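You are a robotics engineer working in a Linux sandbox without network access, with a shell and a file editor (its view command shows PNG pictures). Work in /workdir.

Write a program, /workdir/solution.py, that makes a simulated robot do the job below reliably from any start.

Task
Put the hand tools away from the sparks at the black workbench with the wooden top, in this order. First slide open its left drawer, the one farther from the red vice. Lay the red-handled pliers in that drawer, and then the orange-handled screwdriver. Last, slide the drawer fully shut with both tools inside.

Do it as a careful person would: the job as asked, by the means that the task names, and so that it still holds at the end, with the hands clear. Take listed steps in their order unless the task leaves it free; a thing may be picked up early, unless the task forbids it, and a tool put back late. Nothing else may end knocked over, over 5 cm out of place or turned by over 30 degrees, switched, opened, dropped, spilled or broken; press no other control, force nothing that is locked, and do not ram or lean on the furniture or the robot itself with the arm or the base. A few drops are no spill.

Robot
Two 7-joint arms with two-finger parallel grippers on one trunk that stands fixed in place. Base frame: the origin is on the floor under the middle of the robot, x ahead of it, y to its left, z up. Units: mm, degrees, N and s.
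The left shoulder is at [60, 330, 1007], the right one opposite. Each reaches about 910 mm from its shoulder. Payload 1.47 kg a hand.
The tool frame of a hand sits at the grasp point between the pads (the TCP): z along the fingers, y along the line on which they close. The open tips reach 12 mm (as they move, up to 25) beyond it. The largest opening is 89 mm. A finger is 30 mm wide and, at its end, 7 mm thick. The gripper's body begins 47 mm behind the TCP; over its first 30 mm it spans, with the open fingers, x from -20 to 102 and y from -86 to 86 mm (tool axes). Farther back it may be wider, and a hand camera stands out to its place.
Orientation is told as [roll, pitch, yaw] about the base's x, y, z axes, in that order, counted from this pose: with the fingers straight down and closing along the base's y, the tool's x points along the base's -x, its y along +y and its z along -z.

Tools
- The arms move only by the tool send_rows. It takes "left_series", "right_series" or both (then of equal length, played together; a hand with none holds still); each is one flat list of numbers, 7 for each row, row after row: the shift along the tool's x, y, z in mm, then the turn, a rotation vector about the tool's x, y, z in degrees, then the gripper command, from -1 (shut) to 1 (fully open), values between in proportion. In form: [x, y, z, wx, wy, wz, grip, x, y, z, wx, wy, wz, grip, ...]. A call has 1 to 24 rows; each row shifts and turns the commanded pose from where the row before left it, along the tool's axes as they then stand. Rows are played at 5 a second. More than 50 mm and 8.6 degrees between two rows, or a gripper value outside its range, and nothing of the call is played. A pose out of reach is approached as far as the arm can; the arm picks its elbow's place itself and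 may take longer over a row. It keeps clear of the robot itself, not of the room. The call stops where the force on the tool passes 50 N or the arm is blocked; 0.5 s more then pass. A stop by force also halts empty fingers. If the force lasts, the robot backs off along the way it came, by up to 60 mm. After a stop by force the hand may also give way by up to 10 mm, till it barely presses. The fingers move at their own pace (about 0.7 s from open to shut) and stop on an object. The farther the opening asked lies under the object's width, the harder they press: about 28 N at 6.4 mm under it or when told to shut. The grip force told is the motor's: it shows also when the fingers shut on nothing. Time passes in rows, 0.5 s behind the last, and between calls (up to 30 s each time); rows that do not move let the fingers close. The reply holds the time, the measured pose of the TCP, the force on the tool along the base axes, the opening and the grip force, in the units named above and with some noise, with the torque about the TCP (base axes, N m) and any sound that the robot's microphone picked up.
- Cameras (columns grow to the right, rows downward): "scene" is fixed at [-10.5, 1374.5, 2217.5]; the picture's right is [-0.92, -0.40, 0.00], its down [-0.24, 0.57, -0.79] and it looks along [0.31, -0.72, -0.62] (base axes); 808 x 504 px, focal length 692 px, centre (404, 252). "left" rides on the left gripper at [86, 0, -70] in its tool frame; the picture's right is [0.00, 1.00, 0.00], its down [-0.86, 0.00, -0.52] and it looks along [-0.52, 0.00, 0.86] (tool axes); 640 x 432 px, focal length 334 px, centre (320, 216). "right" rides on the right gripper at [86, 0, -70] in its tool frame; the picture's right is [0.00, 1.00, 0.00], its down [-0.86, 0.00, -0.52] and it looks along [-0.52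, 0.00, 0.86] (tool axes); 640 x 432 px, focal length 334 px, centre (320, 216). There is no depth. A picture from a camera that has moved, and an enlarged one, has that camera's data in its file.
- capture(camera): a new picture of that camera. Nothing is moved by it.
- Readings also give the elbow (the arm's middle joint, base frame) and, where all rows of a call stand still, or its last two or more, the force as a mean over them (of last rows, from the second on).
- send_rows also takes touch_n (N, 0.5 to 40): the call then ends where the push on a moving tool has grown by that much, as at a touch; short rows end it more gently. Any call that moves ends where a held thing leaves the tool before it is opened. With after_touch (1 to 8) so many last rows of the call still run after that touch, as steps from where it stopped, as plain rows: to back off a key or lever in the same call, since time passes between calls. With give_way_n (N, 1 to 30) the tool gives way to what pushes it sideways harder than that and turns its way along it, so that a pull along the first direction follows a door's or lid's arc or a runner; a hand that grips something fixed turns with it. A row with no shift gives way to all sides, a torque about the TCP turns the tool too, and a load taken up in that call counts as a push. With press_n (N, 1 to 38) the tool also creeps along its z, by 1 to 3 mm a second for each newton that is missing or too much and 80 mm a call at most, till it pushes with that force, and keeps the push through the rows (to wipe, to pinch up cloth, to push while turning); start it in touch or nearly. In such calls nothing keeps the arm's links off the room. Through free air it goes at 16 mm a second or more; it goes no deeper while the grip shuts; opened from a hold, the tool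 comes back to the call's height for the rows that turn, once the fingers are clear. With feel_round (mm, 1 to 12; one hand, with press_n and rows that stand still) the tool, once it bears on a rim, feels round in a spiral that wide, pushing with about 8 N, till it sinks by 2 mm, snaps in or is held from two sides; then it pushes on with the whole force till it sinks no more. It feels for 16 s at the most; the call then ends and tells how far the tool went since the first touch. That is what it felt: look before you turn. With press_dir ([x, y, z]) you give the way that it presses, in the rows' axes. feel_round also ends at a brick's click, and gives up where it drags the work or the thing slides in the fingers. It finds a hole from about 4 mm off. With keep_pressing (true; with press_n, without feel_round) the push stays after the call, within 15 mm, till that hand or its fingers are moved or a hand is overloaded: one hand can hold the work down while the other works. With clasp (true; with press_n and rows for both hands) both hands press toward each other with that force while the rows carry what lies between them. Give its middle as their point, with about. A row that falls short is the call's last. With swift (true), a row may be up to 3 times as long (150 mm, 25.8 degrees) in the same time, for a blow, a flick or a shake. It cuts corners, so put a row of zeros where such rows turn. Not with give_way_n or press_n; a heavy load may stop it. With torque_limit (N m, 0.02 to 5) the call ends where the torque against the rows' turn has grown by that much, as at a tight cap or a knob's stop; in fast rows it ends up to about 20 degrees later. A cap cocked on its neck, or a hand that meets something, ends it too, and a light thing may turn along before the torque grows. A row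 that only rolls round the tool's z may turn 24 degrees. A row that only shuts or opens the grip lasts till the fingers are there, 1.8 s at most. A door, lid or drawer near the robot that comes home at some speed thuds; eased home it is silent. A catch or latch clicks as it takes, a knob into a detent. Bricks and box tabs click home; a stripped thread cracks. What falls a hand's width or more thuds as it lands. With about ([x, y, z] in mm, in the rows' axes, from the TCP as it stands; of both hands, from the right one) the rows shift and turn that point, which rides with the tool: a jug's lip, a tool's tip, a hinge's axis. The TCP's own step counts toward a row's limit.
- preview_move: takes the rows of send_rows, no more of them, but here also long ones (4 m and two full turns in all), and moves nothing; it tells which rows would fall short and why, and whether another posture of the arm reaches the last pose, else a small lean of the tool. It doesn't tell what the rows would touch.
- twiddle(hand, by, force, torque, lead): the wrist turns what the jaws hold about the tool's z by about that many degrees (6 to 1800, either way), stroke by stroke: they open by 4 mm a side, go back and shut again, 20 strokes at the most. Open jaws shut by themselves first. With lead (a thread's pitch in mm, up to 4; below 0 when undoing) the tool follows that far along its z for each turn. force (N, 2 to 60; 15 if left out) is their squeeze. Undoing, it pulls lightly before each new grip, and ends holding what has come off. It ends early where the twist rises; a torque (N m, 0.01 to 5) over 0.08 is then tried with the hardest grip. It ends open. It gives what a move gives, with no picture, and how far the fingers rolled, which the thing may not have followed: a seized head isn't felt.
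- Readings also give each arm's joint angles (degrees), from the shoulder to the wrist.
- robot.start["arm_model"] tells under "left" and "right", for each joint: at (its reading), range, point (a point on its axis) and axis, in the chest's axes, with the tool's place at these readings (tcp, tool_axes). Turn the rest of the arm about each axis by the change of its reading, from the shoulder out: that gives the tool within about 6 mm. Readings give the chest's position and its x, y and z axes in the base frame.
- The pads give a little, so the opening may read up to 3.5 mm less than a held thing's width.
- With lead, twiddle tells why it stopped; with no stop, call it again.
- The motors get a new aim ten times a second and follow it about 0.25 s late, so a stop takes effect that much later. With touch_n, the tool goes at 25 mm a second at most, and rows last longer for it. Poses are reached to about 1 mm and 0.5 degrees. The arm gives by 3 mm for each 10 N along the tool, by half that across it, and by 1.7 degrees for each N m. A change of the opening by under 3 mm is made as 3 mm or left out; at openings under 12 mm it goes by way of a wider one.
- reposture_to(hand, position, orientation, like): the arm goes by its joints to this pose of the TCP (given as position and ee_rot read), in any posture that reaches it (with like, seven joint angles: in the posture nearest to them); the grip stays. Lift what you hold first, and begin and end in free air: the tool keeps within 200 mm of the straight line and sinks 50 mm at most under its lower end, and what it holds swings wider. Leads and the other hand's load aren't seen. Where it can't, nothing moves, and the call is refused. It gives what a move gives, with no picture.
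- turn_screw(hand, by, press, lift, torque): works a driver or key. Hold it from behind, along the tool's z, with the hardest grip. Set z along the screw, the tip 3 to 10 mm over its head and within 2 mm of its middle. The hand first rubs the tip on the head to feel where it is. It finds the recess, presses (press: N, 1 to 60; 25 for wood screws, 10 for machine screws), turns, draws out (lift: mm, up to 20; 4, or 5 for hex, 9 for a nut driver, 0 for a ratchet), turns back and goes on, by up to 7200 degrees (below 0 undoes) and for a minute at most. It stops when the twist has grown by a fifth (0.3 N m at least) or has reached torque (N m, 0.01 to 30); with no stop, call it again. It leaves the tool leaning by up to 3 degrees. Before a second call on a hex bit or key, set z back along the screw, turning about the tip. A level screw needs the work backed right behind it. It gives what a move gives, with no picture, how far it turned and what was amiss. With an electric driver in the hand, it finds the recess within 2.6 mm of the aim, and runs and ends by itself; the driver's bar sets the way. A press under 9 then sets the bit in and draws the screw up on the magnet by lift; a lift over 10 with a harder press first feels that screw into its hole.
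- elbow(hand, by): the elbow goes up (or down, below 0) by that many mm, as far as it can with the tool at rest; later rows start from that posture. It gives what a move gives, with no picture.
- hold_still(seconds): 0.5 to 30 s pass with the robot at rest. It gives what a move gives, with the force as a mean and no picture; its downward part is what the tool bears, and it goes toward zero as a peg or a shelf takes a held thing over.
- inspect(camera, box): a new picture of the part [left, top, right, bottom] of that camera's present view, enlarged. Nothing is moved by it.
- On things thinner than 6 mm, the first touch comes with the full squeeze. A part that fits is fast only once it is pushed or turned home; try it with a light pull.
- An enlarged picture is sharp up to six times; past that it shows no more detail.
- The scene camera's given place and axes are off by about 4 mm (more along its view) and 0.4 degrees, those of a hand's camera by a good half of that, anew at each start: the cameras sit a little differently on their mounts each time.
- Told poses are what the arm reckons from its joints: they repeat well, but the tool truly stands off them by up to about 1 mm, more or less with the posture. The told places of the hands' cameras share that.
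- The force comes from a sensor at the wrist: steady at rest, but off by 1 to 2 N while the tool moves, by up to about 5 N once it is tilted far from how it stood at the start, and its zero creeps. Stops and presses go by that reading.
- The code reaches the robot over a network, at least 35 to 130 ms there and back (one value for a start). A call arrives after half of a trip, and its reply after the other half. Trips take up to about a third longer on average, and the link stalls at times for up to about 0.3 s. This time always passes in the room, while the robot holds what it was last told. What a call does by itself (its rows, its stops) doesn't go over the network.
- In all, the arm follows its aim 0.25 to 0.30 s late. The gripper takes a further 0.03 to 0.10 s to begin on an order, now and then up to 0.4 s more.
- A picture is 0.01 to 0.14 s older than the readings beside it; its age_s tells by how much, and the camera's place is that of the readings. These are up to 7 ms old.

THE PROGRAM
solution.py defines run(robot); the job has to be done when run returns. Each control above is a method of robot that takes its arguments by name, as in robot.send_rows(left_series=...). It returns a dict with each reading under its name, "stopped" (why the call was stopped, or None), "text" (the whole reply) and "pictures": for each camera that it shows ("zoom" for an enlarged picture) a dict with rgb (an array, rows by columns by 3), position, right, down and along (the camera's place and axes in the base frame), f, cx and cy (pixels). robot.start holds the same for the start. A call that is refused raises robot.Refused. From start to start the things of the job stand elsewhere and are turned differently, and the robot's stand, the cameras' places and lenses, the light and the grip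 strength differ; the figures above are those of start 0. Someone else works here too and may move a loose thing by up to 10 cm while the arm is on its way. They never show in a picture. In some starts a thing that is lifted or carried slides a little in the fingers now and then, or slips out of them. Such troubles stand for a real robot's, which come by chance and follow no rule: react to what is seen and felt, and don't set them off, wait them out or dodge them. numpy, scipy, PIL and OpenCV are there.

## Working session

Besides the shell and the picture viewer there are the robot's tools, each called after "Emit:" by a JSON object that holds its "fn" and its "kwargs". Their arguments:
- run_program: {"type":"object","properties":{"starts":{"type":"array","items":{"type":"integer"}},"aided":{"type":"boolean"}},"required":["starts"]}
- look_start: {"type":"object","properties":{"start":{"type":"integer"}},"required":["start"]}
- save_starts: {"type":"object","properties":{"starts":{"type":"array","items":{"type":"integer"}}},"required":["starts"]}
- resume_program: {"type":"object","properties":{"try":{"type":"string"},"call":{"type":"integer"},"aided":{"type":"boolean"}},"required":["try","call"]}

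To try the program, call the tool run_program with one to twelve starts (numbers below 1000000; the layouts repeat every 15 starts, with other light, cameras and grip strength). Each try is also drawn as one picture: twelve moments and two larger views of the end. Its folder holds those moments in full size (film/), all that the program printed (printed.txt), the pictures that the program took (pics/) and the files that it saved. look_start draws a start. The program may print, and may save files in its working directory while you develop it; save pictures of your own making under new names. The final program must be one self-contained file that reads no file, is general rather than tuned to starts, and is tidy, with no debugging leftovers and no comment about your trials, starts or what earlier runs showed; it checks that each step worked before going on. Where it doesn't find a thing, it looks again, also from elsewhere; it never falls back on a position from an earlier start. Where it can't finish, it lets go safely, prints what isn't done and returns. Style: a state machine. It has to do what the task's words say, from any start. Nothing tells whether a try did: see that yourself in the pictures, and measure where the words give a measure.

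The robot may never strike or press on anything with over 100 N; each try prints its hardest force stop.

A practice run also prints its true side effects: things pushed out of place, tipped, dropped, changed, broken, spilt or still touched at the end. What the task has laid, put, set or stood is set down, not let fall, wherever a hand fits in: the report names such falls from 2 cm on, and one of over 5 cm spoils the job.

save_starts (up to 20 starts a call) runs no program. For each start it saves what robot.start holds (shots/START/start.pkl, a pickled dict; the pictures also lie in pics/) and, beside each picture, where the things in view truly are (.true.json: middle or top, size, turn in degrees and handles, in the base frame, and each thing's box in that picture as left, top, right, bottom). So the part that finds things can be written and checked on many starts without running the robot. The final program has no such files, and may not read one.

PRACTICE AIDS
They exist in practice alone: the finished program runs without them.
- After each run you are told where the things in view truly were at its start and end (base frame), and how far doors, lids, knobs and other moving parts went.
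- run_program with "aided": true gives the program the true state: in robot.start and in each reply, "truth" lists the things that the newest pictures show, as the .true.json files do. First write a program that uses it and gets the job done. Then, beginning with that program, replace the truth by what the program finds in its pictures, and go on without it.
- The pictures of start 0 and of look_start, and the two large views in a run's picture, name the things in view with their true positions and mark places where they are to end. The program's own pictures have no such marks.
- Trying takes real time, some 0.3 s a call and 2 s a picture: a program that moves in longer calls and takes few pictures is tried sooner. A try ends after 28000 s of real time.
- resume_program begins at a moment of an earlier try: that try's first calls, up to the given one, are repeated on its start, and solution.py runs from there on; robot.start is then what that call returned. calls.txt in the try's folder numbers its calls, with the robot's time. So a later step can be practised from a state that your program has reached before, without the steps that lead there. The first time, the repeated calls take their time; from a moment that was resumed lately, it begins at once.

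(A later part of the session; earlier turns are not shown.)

```bash
cd /workdir && ls runs runs/005_start0 runs/005_start0/pics && cat runs/005_start0/printed.txt | head -150
```

```text
runs:
002_start0
003_start0
004_start0
005_start0

runs/005_start0:
calls.txt
film
film.png
pics
printed.txt
solution.py

runs/005_start0/pics:
000_left.json
000_left.png
000_right.json
000_right.png
000_scene.json
000_scene.png
001_scene.json
001_scene.png
002_right.json
002_right.png
003_left.json
003_left.png
008_scene.json
008_scene.png
009_right.json
009_right.png
010_left.json
010_left.png
014_left.json
014_left.png
037_right.json
037_right.png
040_scene.json
040_scene.png
041_right.json
041_right.png
042_left.json
042_left.png
047_right.json
047_right.png
049_right.json
049_right.png
055_right.json
055_right.png
058_right.json
058_right.png
064_right.json
064_right.png
067_right.json
067_right.png
070_right.json
070_right.png
076_right.json
076_right.png
079_right.json
079_right.png
082_right.json
082_right.png
088_right.json
088_right.png
091_right.json
091_right.png
093_right.json
093_right.png
099_right.json
099_right.png
103_right.json
103_right.png
108_right.json
108_right.png
113_right.json
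113_right.png
115_right.json
115_right.png
== survey t=0.0 pulled=0.0 arm=None
   find_bench 0.89 [635. 135.   0.   0.]
   post l p=[ 442.1  286.4 1458.1] q=[  7 -35   0  95   0  60   0] dq=0.4
   post r p=[ 444.  -345.9 1458.2] q=[ -2 -35   0  95  -1  60   1] dq=0.8
   find_bench 0.85 [635. 125.   0.   0.]
== find_drawer t=8.9 pulled=0.0 arm=None bench=[635. 125.   0.   0.]
   post l p=[ 485.7  124.7 1030.9] q=[  32  -14   -3  127  -14   50 -143] dq=2.6
   rows l n=1  p=[ 486.   124.9 1031. ] err=[0.2 0.1 0.1] F=[ 0.3 -0.7 -0.8] w=88.8 q=[  32  -14   -3  127  -14   50 -143]  
   find_front_edge [648.  125.    0.   -0.1]
   find_handle [ 17.    8.  799.5]
== open_drawer t=14.2 pulled=0.0 arm=left bench=[649.  133.    0.   -0.1]
   post l p=[ 441.6  285.9 1458.6] q=[  6 -35   0  95   1  60  -1] dq=0.8
   post r p=[551.1 132.3 980.6] q=[ 59  23  -9  99 -60  40   4] dq=1.0
   rows r n=1  p=[550.9 133.1 980.6] err=[-0.1 -0.1  0.6] F=[ 0.4 -0.4  0.6] w=35.7 q=[ 59  23  -9  99 -60  40   4]  
   rows r n=10  p=[611.7 133.2 806.8] err=[ 0.   0.1 -0. ] F=[ 0.8 -0.5  0.3] w=35.7 q=[  69   56  -21   90 -106   51   63]  
   rows r n=11 {'touch_n': 6} p=[660.6 132.7 800.3] err=[-0.6 -0.3  0.4] F=[ 0.8 -0.4  0.5] w=35.7 q=[  63   62  -21   80 -107   47   60]  
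   rows r n=1  p=[660.7 133.6 799.4] err=[-0.5  0.6 -0.5] F=[0.8 0.3 0.4] w=10.8 q=[  63   62  -21   80 -106   48   60]  
   rows r n=1  p=[660.7 133.6 799.4] err=[0. 0. 0.] F=[2.6 1.7 0.5] w=10.8 q=[  63   62  -21   80 -106   48   60]  
   rows r n=24 {'touch_n': 22} p=[541.6 133.4 799.5] err=[ 0.9 -0.4  0.1] F=[5.1 1.7 0.6] w=10.8 q=[  76   52  -20  100 -103   57   66]  
   rows r n=24 {'touch_n': 22} p=[420.9 133.4 799.4] err=[ 0.2 -0.7  0. ] F=[4.8 0.5 0.5] w=10.8 q=[ 86  45 -14 112 -95  68  67]  
   rows r n=12 {'touch_n': 22} p=[360.5 133.3 799.4] err=[-0.2 -0.9  0. ] F=[4.9 1.5 0.7] w=10.8 q=[ 91  43 -11 115 -90  74  68]  
   rows r n=1  p=[360.6 133.3 799.4] err=[-0.1 -0.9  0. ] F=[ 1.  -0.2  0.7] w=35.7 q=[ 91  43 -11 115 -90  74  68]  
   rows r n=5  p=[307.3 134.  806.5] err=[-3.9 -0.3  0.1] F=[ 0.8 -0.2  0.7] w=35.7 q=[ 95  41  -7 117 -86  78  67]  
   rows r n=9  p=[317.1 133.5 980. ] err=[-3.8 -0.2  0. ] F=[ 0.6 -0.4  0.4] w=35.7 q=[ 82   5  -4 120 -60  59  22]  
== check_drawer t=50.9 pulled=300.2 arm=right
   post r p=[ 419.5  132.7 1072.9] q=[ 64   7  -2 100 -36  60  77] dq=0.3
   rows r n=1  p=[ 419.8  133.  1072.7] err=[ 0.4  0.  -0. ] F=[ 0.6 -0.4  0.3] w=88.5 q=[ 64   7  -2 100 -36  60  77]  
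   find_handle [-289.2   -8.   799.5]
   find_tool pliers z747 -
   find_tool screwdriver z747 -
== look_for_tool t=54.0 pulled=300.2 arm=right
   post r p=[ 443.9 -347.6 1458.6] q=[ -2 -35   0  95   0  60   0] dq=0.4
   find_tool pliers z900 0.90 [ 700.5 -358.1  907.    58. ]
   find_tool pliers z900 1.11 [ 714.1 -361.1  907.    54. ]
   find_tool pliers z900 1.15 [ 710.8 -358.8  907.    55. ]
== reach_for_tool t=57.4 pulled=300.2 arm=right
   post r p=[ 669.4 -363.6 1024.6] q=[ -6  24   0  77   7  75 -62] dq=0.4
   rows r n=1  p=[ 669.1 -363.3 1024.9] err=[ 0.1  0.1 -0.1] F=[ 0.  -0.1  0.1] w=75.6 q=[ -6  24   0  77   7  75 -62]  
   find_tool pliers z900 1.12 [ 712.6 -359.1  907.    57. ]
== take_tool t=64.7 pulled=300.2 arm=right Grasp(facing=0, skew=0, pitch=8, roll=0)
   rows r n=5  p=[ 707.9 -366.   948.6] err=[-0.2 -0.   0.2] F=[-0.1  0.1  0.6] w=75.6 q=[ -6  34   0  74   7  69 -65]  
   find_tool pliers z900 0.76 [ 731.9 -360.8  907.    74. ]
   rows r n=2  p=[ 707.  -368.3  963.3] err=[ 0.  -0.6  0. ] F=[ 0.1 -0.1  0.1] w=75.6 q=[ -6  34   0  72   7  71 -65]  
   rows r n=3  p=[ 668.6 -365.5 1025. ] err=[-0.3  0.   0. ] F=[0.4 0.1 0.4] w=75.6 q=[ -6  24   0  77   7  76 -64]  
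== reach_for_tool t=69.6 pulled=300.2 arm=right
   post r p=[ 675.1 -365.2 1025.8] q=[ -8  28   3  70   6  80 -81] dq=2.9
   rows r n=1  p=[ 675.1 -365.  1025.4] err=[0.4 0.5 0.4] F=[ 0.  -0.1  0.3] w=75.6 q=[ -8  28   3  70   6  80 -81]  
   find_tool pliers z900 0.67 [ 735.5 -356.7  907.    74. ]
== take_tool t=73.4 pulled=300.2 arm=right Grasp(facing=0, skew=0, pitch=8, roll=0)
   rows r n=5  p=[ 733.6 -363.9  948.9] err=[0.3 0.7 0.5] F=[0.5 0.3 0.2] w=75.6 q=[ -7  44   3  57   6  77 -80]  
   find_tool pliers z900 0.82 [ 702.4 -346.6  907.    67. ]
   rows r n=2  p=[ 732.2 -367.   963.8] err=[-0.5 -0.4  0.5] F=[0.1 0.1 0.2] w=75.6 q=[ -8  44   3  55   6  80 -80]  
   rows r n=4  p=[ 678.  -363.9 1024.9] err=[ 0.2 -0.3 -0.1] F=[-0.1  0.4  0.1] w=75.6 q=[ -9  29   4  70   6  80 -80]  
== reach_for_tool t=78.4 pulled=300.2 arm=right
   post r p=[ 669.2 -353.2 1024.7] q=[ -7  25   3  75   6  78 -73] dq=2.8
   rows r n=1  p=[ 669.3 -353.  1024.9] err=[-0.1 -0.  -0.1] F=[0.  0.1 0. ] w=75.6 q=[ -7  25   3  75   6  78 -73]  
   find_tool pliers z900 0.67 [ 735.4 -355.8  907.    75. ]
== reach_for_tool t=81.4 pulled=300.2 arm=right
   post r p=[ 678.1 -360.8 1025.2] q=[ -9  29   4  69   6  81 -81] dq=3.7
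   rows r n=1  p=[ 677.9 -360.8 1025.2] err=[-0.4  0.1  0.3] F=[ 0.3 -0.1  0.1] w=75.6 q=[ -9  29   4  70   6  81 -81]  
   find_tool pliers z900 0.69 [ 736.3 -358.2  907.    74. ]
== take_tool t=84.5 pulled=300.2 arm=right Grasp(facing=0, skew=0, pitch=8, roll=0)
   rows r n=5  p=[ 733.7 -365.5  948.2] err=[-0.3  0.6 -0.2] F=[ 0.1 -0.1  0. ] w=75.6 q=[ -6  44   1  57   7  78 -81]  
   find_tool pliers z900 0.81 [ 703.2 -344.6  907.    67. ]
   rows r n=2  p=[ 733.5 -368.   963.9] err=[0.1 0.1 0.6] F=[0.1 0.  0. ] w=75.6 q=[ -6  44   1  54   7  80 -81]  
   rows r n=4  p=[ 678.6 -365.3 1025.3] err=[ 0.1 -0.3  0.3] F=[0.  0.  0.2] w=75.6 q=[ -7  29   1  69   7  81 -81]  
== reach_for_tool t=89.4 pulled=300.2 arm=right
   post r p=[ 669.5 -350.8 1025.2] q=[ -5  25   0  75   8  78 -73] dq=0.3
   rows r n=1  p=[ 669.4 -350.8 1025.2] err=[-0.1  0.3  0.2] F=[0.4 0.1 0.3] w=75.6 q=[ -5  25   0  75   8  78 -73]  
   find_tool pliers z900 0.66 [ 735.3 -355.2  907.    75. ]
== reach_for_tool t=92.3 pulled=300.2 arm=right
   post r p=[ 678.1 -360.4 1024.7] q=[ -7  29   2  70   7  81 -82] dq=1.2
   rows r n=1  p=[ 678.3 -360.6 1024.8] err=[ 0.2 -0.2 -0.2] F=[ 0.1 -0.1  0.2] w=75.6 q=[ -7  29   2  69   7  81 -82]  
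   find_tool pliers z900 0.67 [ 735.9 -357.1  907.    75. ]
== take_tool t=95.5 pulled=300.2 arm=right Grasp(facing=0, skew=0, pitch=8, roll=0)
   rows r n=5  p=[ 734.1 -365.2  947.8] err=[ 0.3 -0.2 -0.6] F=[ 0.   0.  -0.2] w=75.6 q=[ -7  44   2  57   7  78 -82]  
   find_tool pliers z900 0.81 [ 702.7 -346.   907.    67. ]
   rows r n=2  p=[ 733.7 -367.8  963.3] err=[ 0.5 -0.8  0. ] F=[ 0.  -0.1  0.2] w=75.6 q=[ -7  44   2  54   7  80 -82]  
   rows r n=4  p=[ 678.1 -363.8 1025.2] err=[-0.2  0.2  0.2] F=[0.1 0.1 0.3] w=75.6 q=[ -8  29   2  69   7  81 -82]  
== reach_for_tool t=100.5 pulled=300.2 arm=right
   post r p=[ 669.  -352.9 1024.5] q=[ -6  25   1  75   7  78 -73] dq=1.0
   rows r n=1  p=[ 669.2 -352.8 1025. ] err=[-0.3 -0.4  0. ] F=[0. 0. 0.] w=75.6 q=[ -6  25   1  75   7  78 -73]  
   find_tool pliers z900 0.66 [ 735.4 -355.5  907.    75. ]
== reach_for_tool t=103.5 pulled=300.2 arm=right
   post r p=[ 678.2 -360.8 1024.9] q=[ -8  29   2  69   7  81 -82] dq=2.0
   rows r n=1  p=[ 678.  -360.8 1024.9] err=[-0.2 -0.2 -0.1] F=[-0.1  0.1  0.2] w=75.6 q=[ -7  29   2  69   7  81 -81]  
   find_tool pliers z900 0.67 [ 736.5 -357.9  907.    74. ]
== take_tool t=106.7 pulled=300.2 arm=right Grasp(facing=0, skew=0, pitch=8, roll=0)
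   rows r n=5  p=[ 734.5 -365.7  948. ] err=[ 0.3  0.1 -0.4] F=[-0.4  0.   0.2] w=75.6 q=[ -7  44   2  57   6  78 -80]  
   find_tool pliers z900 0.81 [ 702.6 -346.5  907.    67. ]
   rows r n=2  p=[ 734.  -367.7  962.3] err=[ 0.4  0.1 -1. ] F=[0.5 0.2 0. ] w=75.6 q=[ -7  44   2  54   6  80 -80]  
   rows r n=4  p=[ 678.9 -364.8 1023.8] err=[ 0.2 -0.1 -1.2] F=[ 0.   0.3 -0.4] w=75.6 q=[ -8  29   3  69   7  81 -81]  
== reach_for_tool t=111.7 pulled=300.2 arm=right
   post r p=[ 669.1 -353.4 1025. ] q=[ -6  25   2  75   7  78 -73] dq=1.7
   rows r n=1  p=[ 669.4 -353.4 1025.4] err=[-0.  -0.5  0.4] F=[ 0.1  0.1 -0.1] w=75.6 q=[ -6  25   2  74   7  78 -73]  
   find_tool pliers z900 0.66 [ 735.4 -355.9  907.    74. ]
== reach_for_tool t=114.8 pulled=300.2 arm=right
   post r p=[ 678.5 -360.8 1025.2] q=[ -8  29   3  69   6  81 -80] dq=2.4
   rows r n=1  p=[ 678.3 -360.9 1025.2] err=[0.2 0.2 0.2] F=[ 0.1  0.3 -0.2] w=75.6 q=[ -8  29   3  69   6  81 -80]  
   find_tool pliers z900 0.63 [ 758.8 -356.9  907.   101. ]
== reach_for_tool t=117.9 pulled=300.2 arm=right
   post r p=[ 703.4 -354.6 1025.1] q=[ 2 36 -3 59 -6 84 80] dq=2.2
   rows r n=1  p=[ 703.3 -354.7 1025.3] err=[-0.5 -0.1  0.3] F=[ 0.  -0.2  0. ] w=75.6 q=[ 2 36 -3 59 -6 84 79]  
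   find_tool pliers z900 0.63 [ 731.  -352.3  907.    73. ]
== reach_for_tool t=124.1 pulled=300.2 arm=right
   post r p=[ 673.1 -357.7 1025.4] q=[ -8  27   3  72   6  79 -79] dq=2.7
   rows r n=1  p=[ 673.1 -357.8 1025.3] err=[-0.5 -0.1  0.3] F=[0.  0.1 0. ] w=75.6 q=[ -8  27   3  72   6  79 -79]  
   find_tool pliers z900 0.66 [ 735.1 -355.6  907.    73. ]
== take_tool t=131.2 pulled=300.2 arm=right Grasp(facing=0, skew=0, pitch=8, roll=0)
   rows r n=5  p=[ 733.  -363.3  949.1] err=[0.3 0.1 0.7] F=[ 0.2 -0.1  0.1] w=75.6 q=[ -7  43   3  58   6  77 -79]  
   find_tool pliers z900 0.81 [ 702.7 -345.2  907.    67. ]
   rows r n=2  p=[ 732.5 -365.6  963.5] err=[ 0.4 -0.2  0.2] F=[-0.1  0.1 -0.2] w=75.6 q=[ -7  43   3  56   6  79 -79]  
   rows r n=4  p=[ 677.5 -362.2 1025.1] err=[0.3 0.3 0.1] F=[-0.2  0.1 -0.2] w=75.6 q=[ -8  28   4  70   6  80 -79]  
Not done: laying the pliers in the drawer, laying the screwdriver in the drawer, shutting the drawer.
```

```bash
cd /workdir && cat src/a_head.py src/b_arm.py
```

```text
"""Open the workbench's left drawer, lay the pliers and then the screwdriver in it, and shut it.

Lengths are in mm, angles in degrees, forces in N. The bench's own axes have their origin on the
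floor under the top's front edge, at the left drawer's middle: x into the bench, y to its left.
"""
import itertools
from collections import Counter, namedtuple

import cv2
import numpy as np
from scipy.spatial.transform import Rotation

UP = np.array([0.0, 0.0, 1.0])

# The make of the bench, in its own axes.
TOP_Z, UNDERSIDE_Z = 900.0, 866.0
TOP_DEPTH, LEFT_END, RIGHT_END = 650.0, 420.0, -1080.0
FRONT_X, FRONT_THICKNESS = 51.0, 18.0
DRAWER_HALF, DRAWER_INNER_HALF = 312.0, 280.0
DRAWER_FLOOR_Z, DRAWER_RIM_Z = 747.0, 858.0
BAR_X, BAR_Z = 15.0, 799.5


class Trouble(Exception):
    """A step did not work; the state machine decides what comes next."""


# ---------------------------------------------------------------- geometry

Pose = namedtuple("Pose", "p R")


def turn(axis, degrees):
    """The matrix of a turn about a unit axis."""
    x, y, z = axis
    cross = np.array([[0.0, -z, y], [z, 0.0, -x], [-y, x, 0.0]])
    angle = np.radians(degrees)
    return np.eye(3) + np.sin(angle) * cross + (1.0 - np.cos(angle)) * cross @ cross


def heading(yaw):
    return np.array([np.cos(np.radians(yaw)), np.sin(np.radians(yaw)), 0.0])


def bearing(vector):
    return float(np.degrees(np.arctan2(vector[1], vector[0])))


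def wrap(degrees):
    return (degrees + 180.0) % 360.0 - 180.0


def ramp(value, low, high):
    return np.clip((value - low) / (high - low), 0.0, 1.0)


def shifted(pose, shift):
    return Pose(pose.p + shift, pose.R)


def hand_down(yaw, pitch=0.0, roll=0.0):
    """Fingers down with the camera towards yaw; pitch swings the fingers towards the camera's side."""
    return turn(UP, yaw) @ turn((1, 0, 0), roll) @ turn((0, 1, 0), -pitch) @ np.diag([1.0, -1.0, -1.0])


def between(start, poses, step, swing):
    """Poses along straight legs from start through the given ones, at most step and swing apart."""
    result = []
    for end in poses:
        spin = Rotation.from_matrix(start.R.T @ end.R).as_rotvec()
        count = max(1, int(np.ceil(max(np.linalg.norm(end.p - start.p) / step,
                                       np.degrees(np.linalg.norm(spin)) / swing))))
        for part in np.arange(1, count + 1) / count:
            result.append(Pose(start.p + part * (end.p - start.p),
                               start.R @ Rotation.from_rotvec(part * spin).as_matrix()))
        start = end
    return result


class Place(namedtuple("Place", "x y z yaw")):
    """Upright axes in the base frame: where a thing lies and how it is turned."""

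    def to_base(self, points):
        return np.asarray(points, float) @ turn(UP, self.yaw).T + self[:3]

    def to_local(self, points):
        return (np.asarray(points, float) - self[:3]) @ turn(UP, self.yaw)

    @property
    def p(self):
        return np.array(self[:3])


# ---------------------------------------------------------------- the arms

def tip_reach(opening):
    """How far the finger tips stand beyond the TCP; they swing forward as they shut."""
    return 25.0 - 55.0 * (1.0 - np.sqrt(1.0 - ((opening / 2 - 8.7) / 55.0) ** 2))


def finger_balls(opening):
    return np.array([[x, side * (opening / 2 + 4), tip_reach(opening) - back, 11]
                     for side in (-1, 1) for x in (-6, 6) for back in (10, 35)])


def hand_balls(opening):
    knuckle = 52 + 0.26 * opening
    return np.array([[0, knuckle, -58, 13], [0, -knuckle, -58, 13], [0, 22, -72, 28], [0, -22, -72, 28],
                     [0, 15, -115, 42], [0, -15, -115, 42], [-50, 0, -112, 30], [88, 0, -72, 22],
                     [55, 0, -105, 15], [0, 0, -170, 44], [0, 0, -240, 48]])


class Arm:
    """Kinematics of one arm and its outline as balls (x, y, z, radius)."""

    def __init__(self, start, name):
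        model = start["arm_model"][name]
        chest, chest_axes = np.array(start["chest position"]), np.array(start["chest axes"])
        self.name = name
        self.zero = np.array(model["at"])
        self.low, self.high = np.array(model["range"]).T
        self.points = np.array(model["point"]) @ chest_axes + chest
        self.axes = np.array(model["axis"]) @ chest_axes
        self.axes /= np.linalg.norm(self.axes, axis=1, keepdims=True)
        self.tool = Pose(np.array(model["tcp"]) @ chest_axes + chest, (np.array(model["tool_axes"]) @ chest_axes).T)
        self.shoulder = self.points[0]
        self.sense = np.sign(self.axes[0, 2])
        self.side = np.sign(self.shoulder[1])

    def forward(self, joints):
        """The tool's pose, and a point on each joint's axis and that axis."""
        R, shift = np.eye(3), np.zeros(3)
        points, axes = np.empty((7, 3)), np.empty((7, 3))
        for i in range(7):
            points[i], axes[i] = R @ self.points[i] + shift, R @ self.axes[i]
            R = R @ turn(self.axes[i], joints[i] - self.zero[i])
            shift = points[i] - R @ self.points[i]
        return Pose(R @ self.tool.p + shift, R @ self.tool.R), points, axes

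    def solve(self, pose, joints, rounds=12):
        """The least change of the joints that reaches the pose, or None."""
        for _ in range(rounds):
            now, points, axes = self.forward(joints)
            error = np.r_[pose.p - now.p, 200 * Rotation.from_matrix(pose.R @ now.R.T).as_rotvec()]
            if np.linalg.norm(error) < 0.5:
                return joints
            jacobian = np.vstack([np.cross(axes, now.p - points).T, 200 * axes.T])
            change = np.degrees(jacobian.T @ np.linalg.solve(jacobian @ jacobian.T + 60 * np.eye(6), error))
            joints = np.clip(joints + change * min(1.0, 25 / np.abs(change).max()), self.low, self.high)
        return None

    def comfortable(self, joints):
        """Away from the joints' ends, the elbow up and not stretched straight."""
        return (np.all(joints > self.low + 7) and np.all(joints < self.high - 7)
                and joints[3] > 36 and abs(joints[2]) < 100)

    def within_reach(self, pose):
        """Whether the wrist, which stands 76 mm off the tool's axis, can be got there at all."""
        wrist = pose.p - 247 * pose.R[:, 2] - self.shoulder
        along = wrist @ pose.R[:, 2]
        return np.hypot(along, np.sqrt(max(0.0, wrist @ wrist - along ** 2)) - 76) < 645

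    def postures(self, pose):
        """Comfortable sets of joint angles for a pose."""
        wrist = pose.p - 247 * pose.R[:, 2] - self.shoulder
        found = []
        if not self.within_reach(pose):
            return found
        for twist in (0, 110, -110):
            seed = np.array([self.sense * bearing(wrist), 0, 0, 110, twist, 60, 0.0])
            now, _, axes = self.forward(seed)
            seed[6] = np.clip(np.degrees(np.arctan2(np.cross(now.R[:, 0], pose.R[:, 0]) @ axes[6],
                                                    now.R[:, 0] @ pose.R[:, 0])), -150, 150)
            joints = self.solve(pose, seed, rounds=30)
            if joints is not None and self.comfortable(joints):
                if all(np.abs(joints - other).max() > 40 for other in found):
                    found.append(joints)
        return found

    def outline(self, joints, opening):
        """Balls round the fingers, round the hand and wrist, round the forearm and round the upper arm."""
        pose, points, axes = self.forward(joints)

        def riding(balls):
            return np.c_[balls[:, :3] @ pose.R.T + pose.p, balls[:, 3]]

        wrist = [[*(points[4] + offset * axes[5]), 52] for offset in (-40, 40)]
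        back = -self.sense * axes[4]
        forearm = [[*(points[4] + length * back), 60] for length in (85, 170, 255)] + [[*points[3], 90]]
        upper = [[*(points[1] + part * (points[2] - points[1])), 75] for part in (0.35, 0.7)]
        return (riding(finger_balls(opening)), np.vstack([riding(hand_balls(opening)), wrist]),
                np.array(forearm), np.array(upper))

    def post(self):
        """Balls round the part of the arm that only turns on the spot."""
        return np.array([[*(self.shoulder - drop * UP), radius] for drop, radius in ((0, 115), (100, 85), (200, 65))])
```

```bash
cd /workdir && cat src/c_vision.py
```

```text
# ---------------------------------------------------------------- seeing

def patch(xs, ys, z=0.0):
    return np.array([[x, y, z] for x in xs for y in ys], float)


def mirrored(points):
    points = np.array(points, float)
    return np.vstack([points, points * [1, -1, 1]])


def colour_ratios(rgb):
    """How much redder than green, and greener than blue, each pixel is."""
    level = np.log(rgb + 8.0)
    return level[..., 0] - level[..., 1], level[..., 1] - level[..., 2]


def colour_cast(picture):
    """A camera's tint, taken from the greyest large part of a picture of the room."""
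    rgb = cv2.GaussianBlur(picture["rgb"].astype(np.float32), (0, 0), 2)
    u, v = colour_ratios(rgb[(rgb.min(axis=2) > 50) & (rgb.max(axis=2) < 245)])
    grey = (u + v > np.percentile(u + v, 5)) & (u + v < np.percentile(u + v, 30))
    return float(np.median(u[grey])), float(np.median(v[grey]))


class View:
    """A picture as maps of how red, orange, wooden ... each pixel is; NaN where the robot hides the room."""

    def __init__(self, picture, cast, balls, hand=None):
        self.position = np.array(picture["position"], float)
        self.axes = np.array([picture["right"], picture["down"], picture["along"]], float)
        self.focal, self.centre = picture["f"], np.array([picture["cx"], picture["cy"]])
        rgb = cv2.GaussianBlur(picture["rgb"].astype(np.float32), (0, 0), 0.7)
        u, v = colour_ratios(rgb)
        u, v = u - cast[0], v - cast[1]
        light = np.log(rgb.mean(axis=2) + 20)
        lit = ramp(rgb[..., 0], 35, 60)
        warm = cv2.GaussianBlur(u + v, (0, 0), 1.2)
        burnt = rgb[..., 0] > 245
        around = cv2.medianBlur(np.ascontiguousarray(picture["rgb"]), 51).astype(np.float32)
        self.maps = {
            "red": ramp(u - 0.8 * np.maximum(v, 0), 0.25, 0.45) * lit,
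            "orange": ramp(u, 0.2, 0.33) * ramp(v, 0.18, 0.3) * lit,
            "dull": ramp(rgb.max(axis=2), 170, 120) * ramp(u + v, 0.3, 0.15),
            "wood": np.where(burnt & (warm < 0.18), np.nan,
                             ramp(warm, 0.11, 0.18) * ramp(warm, 0.6, 0.45) * ramp(rgb[..., 0], 60, 90)),
            "odd": ramp(np.abs(np.log((rgb + 20) / (around + 20))).sum(axis=2)
                        + 3 * np.abs(v + cast[1] - colour_ratios(around)[1]), 0.3, 0.8),
            "glint": ramp(light - cv2.morphologyEx(light, cv2.MORPH_OPEN, np.ones((25, 25))), 0.25, 1.0),
            "light": light,
        }
        self.hidden = self._robot_mask(rgb.shape[:2], balls, hand)
        for name, values in self.maps.items():
            self.maps[name] = np.pad(np.where(self.hidden, np.nan, values).astype(np.float32), 1,
                                     constant_values=np.nan)

    def _robot_mask(self, shape, balls, hand):
        mask = np.zeros(shape, np.uint8)
        pixels, depths = self.project(balls[:, :3])
        for pixel, depth, ball in zip(pixels, depths, balls):
            if depth > 2 * ball[3]:
                radius = self.focal * ball[3] * np.linalg.norm(ball[:3] - self.position) / depth ** 2
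                cv2.circle(mask, tuple(int(c) for c in pixel), int(1.1 * radius), 1, -1)
        if hand is not None:
            pose, opening = hand
            inner, tip = opening / 2 - 2, tip_reach(opening) + 1
            blocks = [((-16, 15), (inner, inner + 12), (tip - 45, tip)),
                      ((-16, 15), (inner, inner + 22), (tip - 70, tip - 38))]
            for side, block in itertools.product((-1, 1), blocks):
                corners = np.array(list(itertools.product(*block))) * [1, side, 1]
                hull = cv2.convexHull(self.project(corners @ pose.R.T + pose.p)[0].astype(np.int32))
                cv2.fillConvexPoly(mask, hull, 1)
        return mask > 0

    def project(self, points):
        local = (points - self.position) @ self.axes.T
        depth = np.maximum(local[..., 2], 1e-3)
        return self.centre + self.focal * local[..., :2] / depth[..., None], depth

    def read(self, name, points):
        """A map's values where these points of the room show."""
        values = self.maps[name]
        pixels = self.project(points)[0] + 1
        return values[np.clip(pixels[..., 1], 0, values.shape[0] - 1).astype(int),
                      np.clip(pixels[..., 0], 0, values.shape[1] - 1).astype(int)]


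def mean_seen(values, least):
    """The mean of the last axis without its NaNs; if under the share least is seen, it fades to zero."""
    return np.nansum(values, axis=-1) / np.maximum(np.isfinite(values).sum(axis=-1), least * values.shape[-1])


def best_match(view, looks, around, reach, step, swing, notch):
    """Try a model (map, points, weight) on a grid of places round a guess; the best score and place."""
    offsets = np.arange(-reach, reach + step / 2, step)
    origins = patch(offsets, offsets) + around.p
    best = (-np.inf, around)
    for yaw in around.yaw + np.arange(-swing, swing + notch / 2, notch):
        R = turn(UP, yaw)
        scores = sum(weight * mean_seen(view.read(name, origins[:, None] + points @ R.T), 0.6)
                     for name, points, weight in looks)
        if scores.max() > best[0]:
            best = (scores.max(), Place(*origins[scores > scores.max() - 1e-3].mean(axis=0), wrap(yaw)))
    return best


Tool = namedtuple("Tool", "name colour area looks ends grip_at axis_height opening widths rolls skews")

_LEGS = [(-83, 20.5), (-72, 21), (-60, 21), (-48, 21), (-36, 20.3), (-24, 19.2), (-12, 17.8), (0, 16), (9, 15)]
PLIERS = Tool(
    name="pliers", colour="red", area=(500, 7000),
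    looks=[("red", mirrored([[x, y + dy, 0] for x, y in _LEGS for dy in (-3.5, 3.5)]), 1.0),
           ("red", mirrored([[x, y + dy, 0] for x, y in _LEGS for dy in (-11, 11)]), -0.6),
           ("red", mirrored(patch((-97, -92, 19, 24), (17, 21))), -0.3),
           ("odd", patch(range(36, 85, 8), (-5, 5)), 0.15),
           ("odd", patch(range(-157, -108, 8), (-5, 5)), -0.15)],
    ends=(-88, 88), grip_at=-4.0, axis_height=7.0, opening=76.0, widths=(40, 60), rolls=(0, -4, 4), skews=(0, -12, 12, -24, 24))
SCREWDRIVER = Tool(
    name="screwdriver", colour="orange", area=(80, 2500),
    looks=[("orange", patch((-47, -43, -39), (-10, -7, 7, 10), 5), 0.3),
           ("orange", patch((32, 37, 42, 47), (-8, -3, 3, 8), 5), 0.3),
           ("dull", patch(range(-30, 25, 6), (-11, 0, 11), 5), 0.35),
           ("orange", patch(range(-30, 25, 6), (0,), 10), -0.2),
           ("orange", patch((30, 32, 34), (-6, 0, 6), 5), 0.1),
           ("orange", patch((-34, -32, -30), (-6, 0, 6), 5), -0.1),
           ("orange", mirrored([[-44, 20, 0], [-58, 5, 0], [58, 7, 0], [34, 17, 0], [40, 17, 0], [46, 17, 0]]), -0.3),
           ("odd", patch(range(60, 145, 8), (0,)), 0.15),
           ("odd", patch(range(-140, -55, 8), (0,)), -0.15)],
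    ends=(-52, 151), grip_at=2.0, axis_height=15.5, opening=60.0, widths=(22, 37), rolls=(0, -8, 8, -16, 16), skews=(0, -16, 16, -32, 32))
TOOLS = (PLIERS, SCREWDRIVER)

_BOW = [(0, 0), (0, 12), (1, 24), (2, 36), (4, 46), (9, 56), (20, 62), (32, 63)]
HANDLE_LOOKS = [("glint", mirrored([[x + dx, y, 0] for x, y in _BOW for dx in (-2.5, 0, 2.5)]), 1.0),
                ("glint", mirrored([[x + dx, y, 0] for x, y in _BOW[:5] for dx in (-14, 14)]), -0.7),
                ("glint", mirrored(patch((0, 10, 20, 30), (80, 90))), -0.5)]


def refine_tool(view, tool, guess, reach):
    """Fit a tool near a guess, either way round."""
    _, rough = best_match(view, tool.looks, guess, reach, 5, 180, 8)
    middle = tool.looks[0][1].mean(axis=0) * [1, 0, 0] if tool is PLIERS else np.zeros(3)
    fits = []
    for start in (rough, Place(*rough.to_base(2 * middle), rough.yaw + 180)):
        _, place = best_match(view, tool.looks, start, 8, 2, 9, 3)
        fits.append(best_match(view, tool.looks, place, 2, 1, 3, 1))
    return max(fits)


def find_tool(view, tool, bench, xs, ys, surface):
    """Search a level area of the bench (ranges in its axes) for a tool; its score and place, or None."""
    step = 3
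    xs, ys = np.arange(*xs, step), np.arange(*ys, step)
    cells = bench.to_base(np.stack(np.broadcast_arrays(xs[:, None], ys[None], surface + tool.axis_height), axis=-1))
    coloured = view.read(tool.colour, cells) > 0.5
    count, labels = cv2.connectedComponents(cv2.dilate(coloured.astype(np.uint8), np.ones((13, 13))))
    blobs = [cells[coloured & (labels == label)] for label in range(1, count)]
    fits = [refine_tool(view, tool, Place(*blob.mean(axis=0), 0.0), 50)
            for blob in sorted(blobs, key=len, reverse=True)[:8]
            if tool.area[0] < len(blob) * step ** 2 < tool.area[1]]
    return max(fits) if fits and max(fits)[0] > 0.6 else None


def find_bench(views):
    """Fit the rectangle of the top to where all pictures show wood at its height; its score and the bench's axes."""
    step, half = 10, 2000
    line = np.arange(-half, half, step)
    cells = np.stack(np.broadcast_arrays(line[None], line[:, None], TOP_Z), axis=-1)
    wood = np.array([view.read("wood", cells) for view in views])
    seen = np.isfinite(wood).any(axis=0)
    evidence = (mean_seen(np.moveaxis(wood, 0, -1), 1e-3) + np.nan_to_num(wood, nan=1).min(axis=0) - 1) * seen
    depth, length = int(TOP_DEPTH / step), int((LEFT_END - RIGHT_END) / step)
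    middle = half // step
    best = (-np.inf, None)
    for yaw in np.arange(-100, 100, 1.0):
        turned = cv2.warpAffine(evidence.astype(np.float32), cv2.getRotationMatrix2D((middle, middle), yaw, 1),
                                evidence.shape)
        inside = cv2.boxFilter(turned, -1, (depth, length), anchor=(0, 0), normalize=False)
        border = cv2.boxFilter(turned, -1, (depth + 12, length + 12), anchor=(6, 6), normalize=False) - inside
        scores = (inside - border)[:-length, middle + 20:middle + 120] / (depth * length)
        row, column = np.unravel_index(scores.argmax(), scores.shape)
        if scores.max() > best[0]:
            corner = np.array([column + 20 - 0.5, row - middle - 0.5, 0]) * step
            best = (scores.max(), Place(*(turn(UP, yaw) @ (corner - [0, RIGHT_END, 0])), yaw))
    return best


def find_front_edge(view, bench):
    """Fit the line where the top's wooden edge ends above the black drawer front; the corrected axes or None."""
    xs, ys = np.arange(-60, 90, 0.5), np.arange(-450, LEFT_END - 40, 6.0)
    light = view.read("light", bench.to_base(np.stack(np.broadcast_arrays(xs[None], ys[:, None], UNDERSIDE_Z), -1)))
    light = cv2.blur(light, (3, 1))
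    rise = np.nan_to_num(np.minimum(light[:, 32:] - light[:, :-32], light[:, 22:-10] - light[:, 10:-22]))
    rows = np.flatnonzero(rise.max(axis=1) > 0.6)
    if len(rows) < 25:
        return None
    edge = np.array([xs[16:-16][rise[row] > 0.8 * rise[row].max()].mean() for row in rows])
    ys = ys[rows]
    far = len(rows) // 2
    slope = np.median((edge[far:] - edge[:-far]) / (ys[far:] - ys[:-far]))
    near = np.abs(edge - slope * ys - np.median(edge - slope * ys)) < 3
    if near.sum() < 25:
        return None
    slope, offset = np.polyfit(ys[near], edge[near], 1)
    return Place(*bench.to_base([offset, 0, 0]), bench.yaw - np.degrees(np.arctan(slope)))


def find_handle(view, bench, pulled, reach):
    """The handle's middle in the bench's axes, looked for round the drawer's supposed travel; or None."""
    guess = Place(*bench.to_base([BAR_X - pulled, 0, BAR_Z]), bench.yaw)
    score, place = best_match(view, HANDLE_LOOKS, guess, reach, 2, 0, 1)
    return bench.to_local(place.p) if score > 0.3 else None
```

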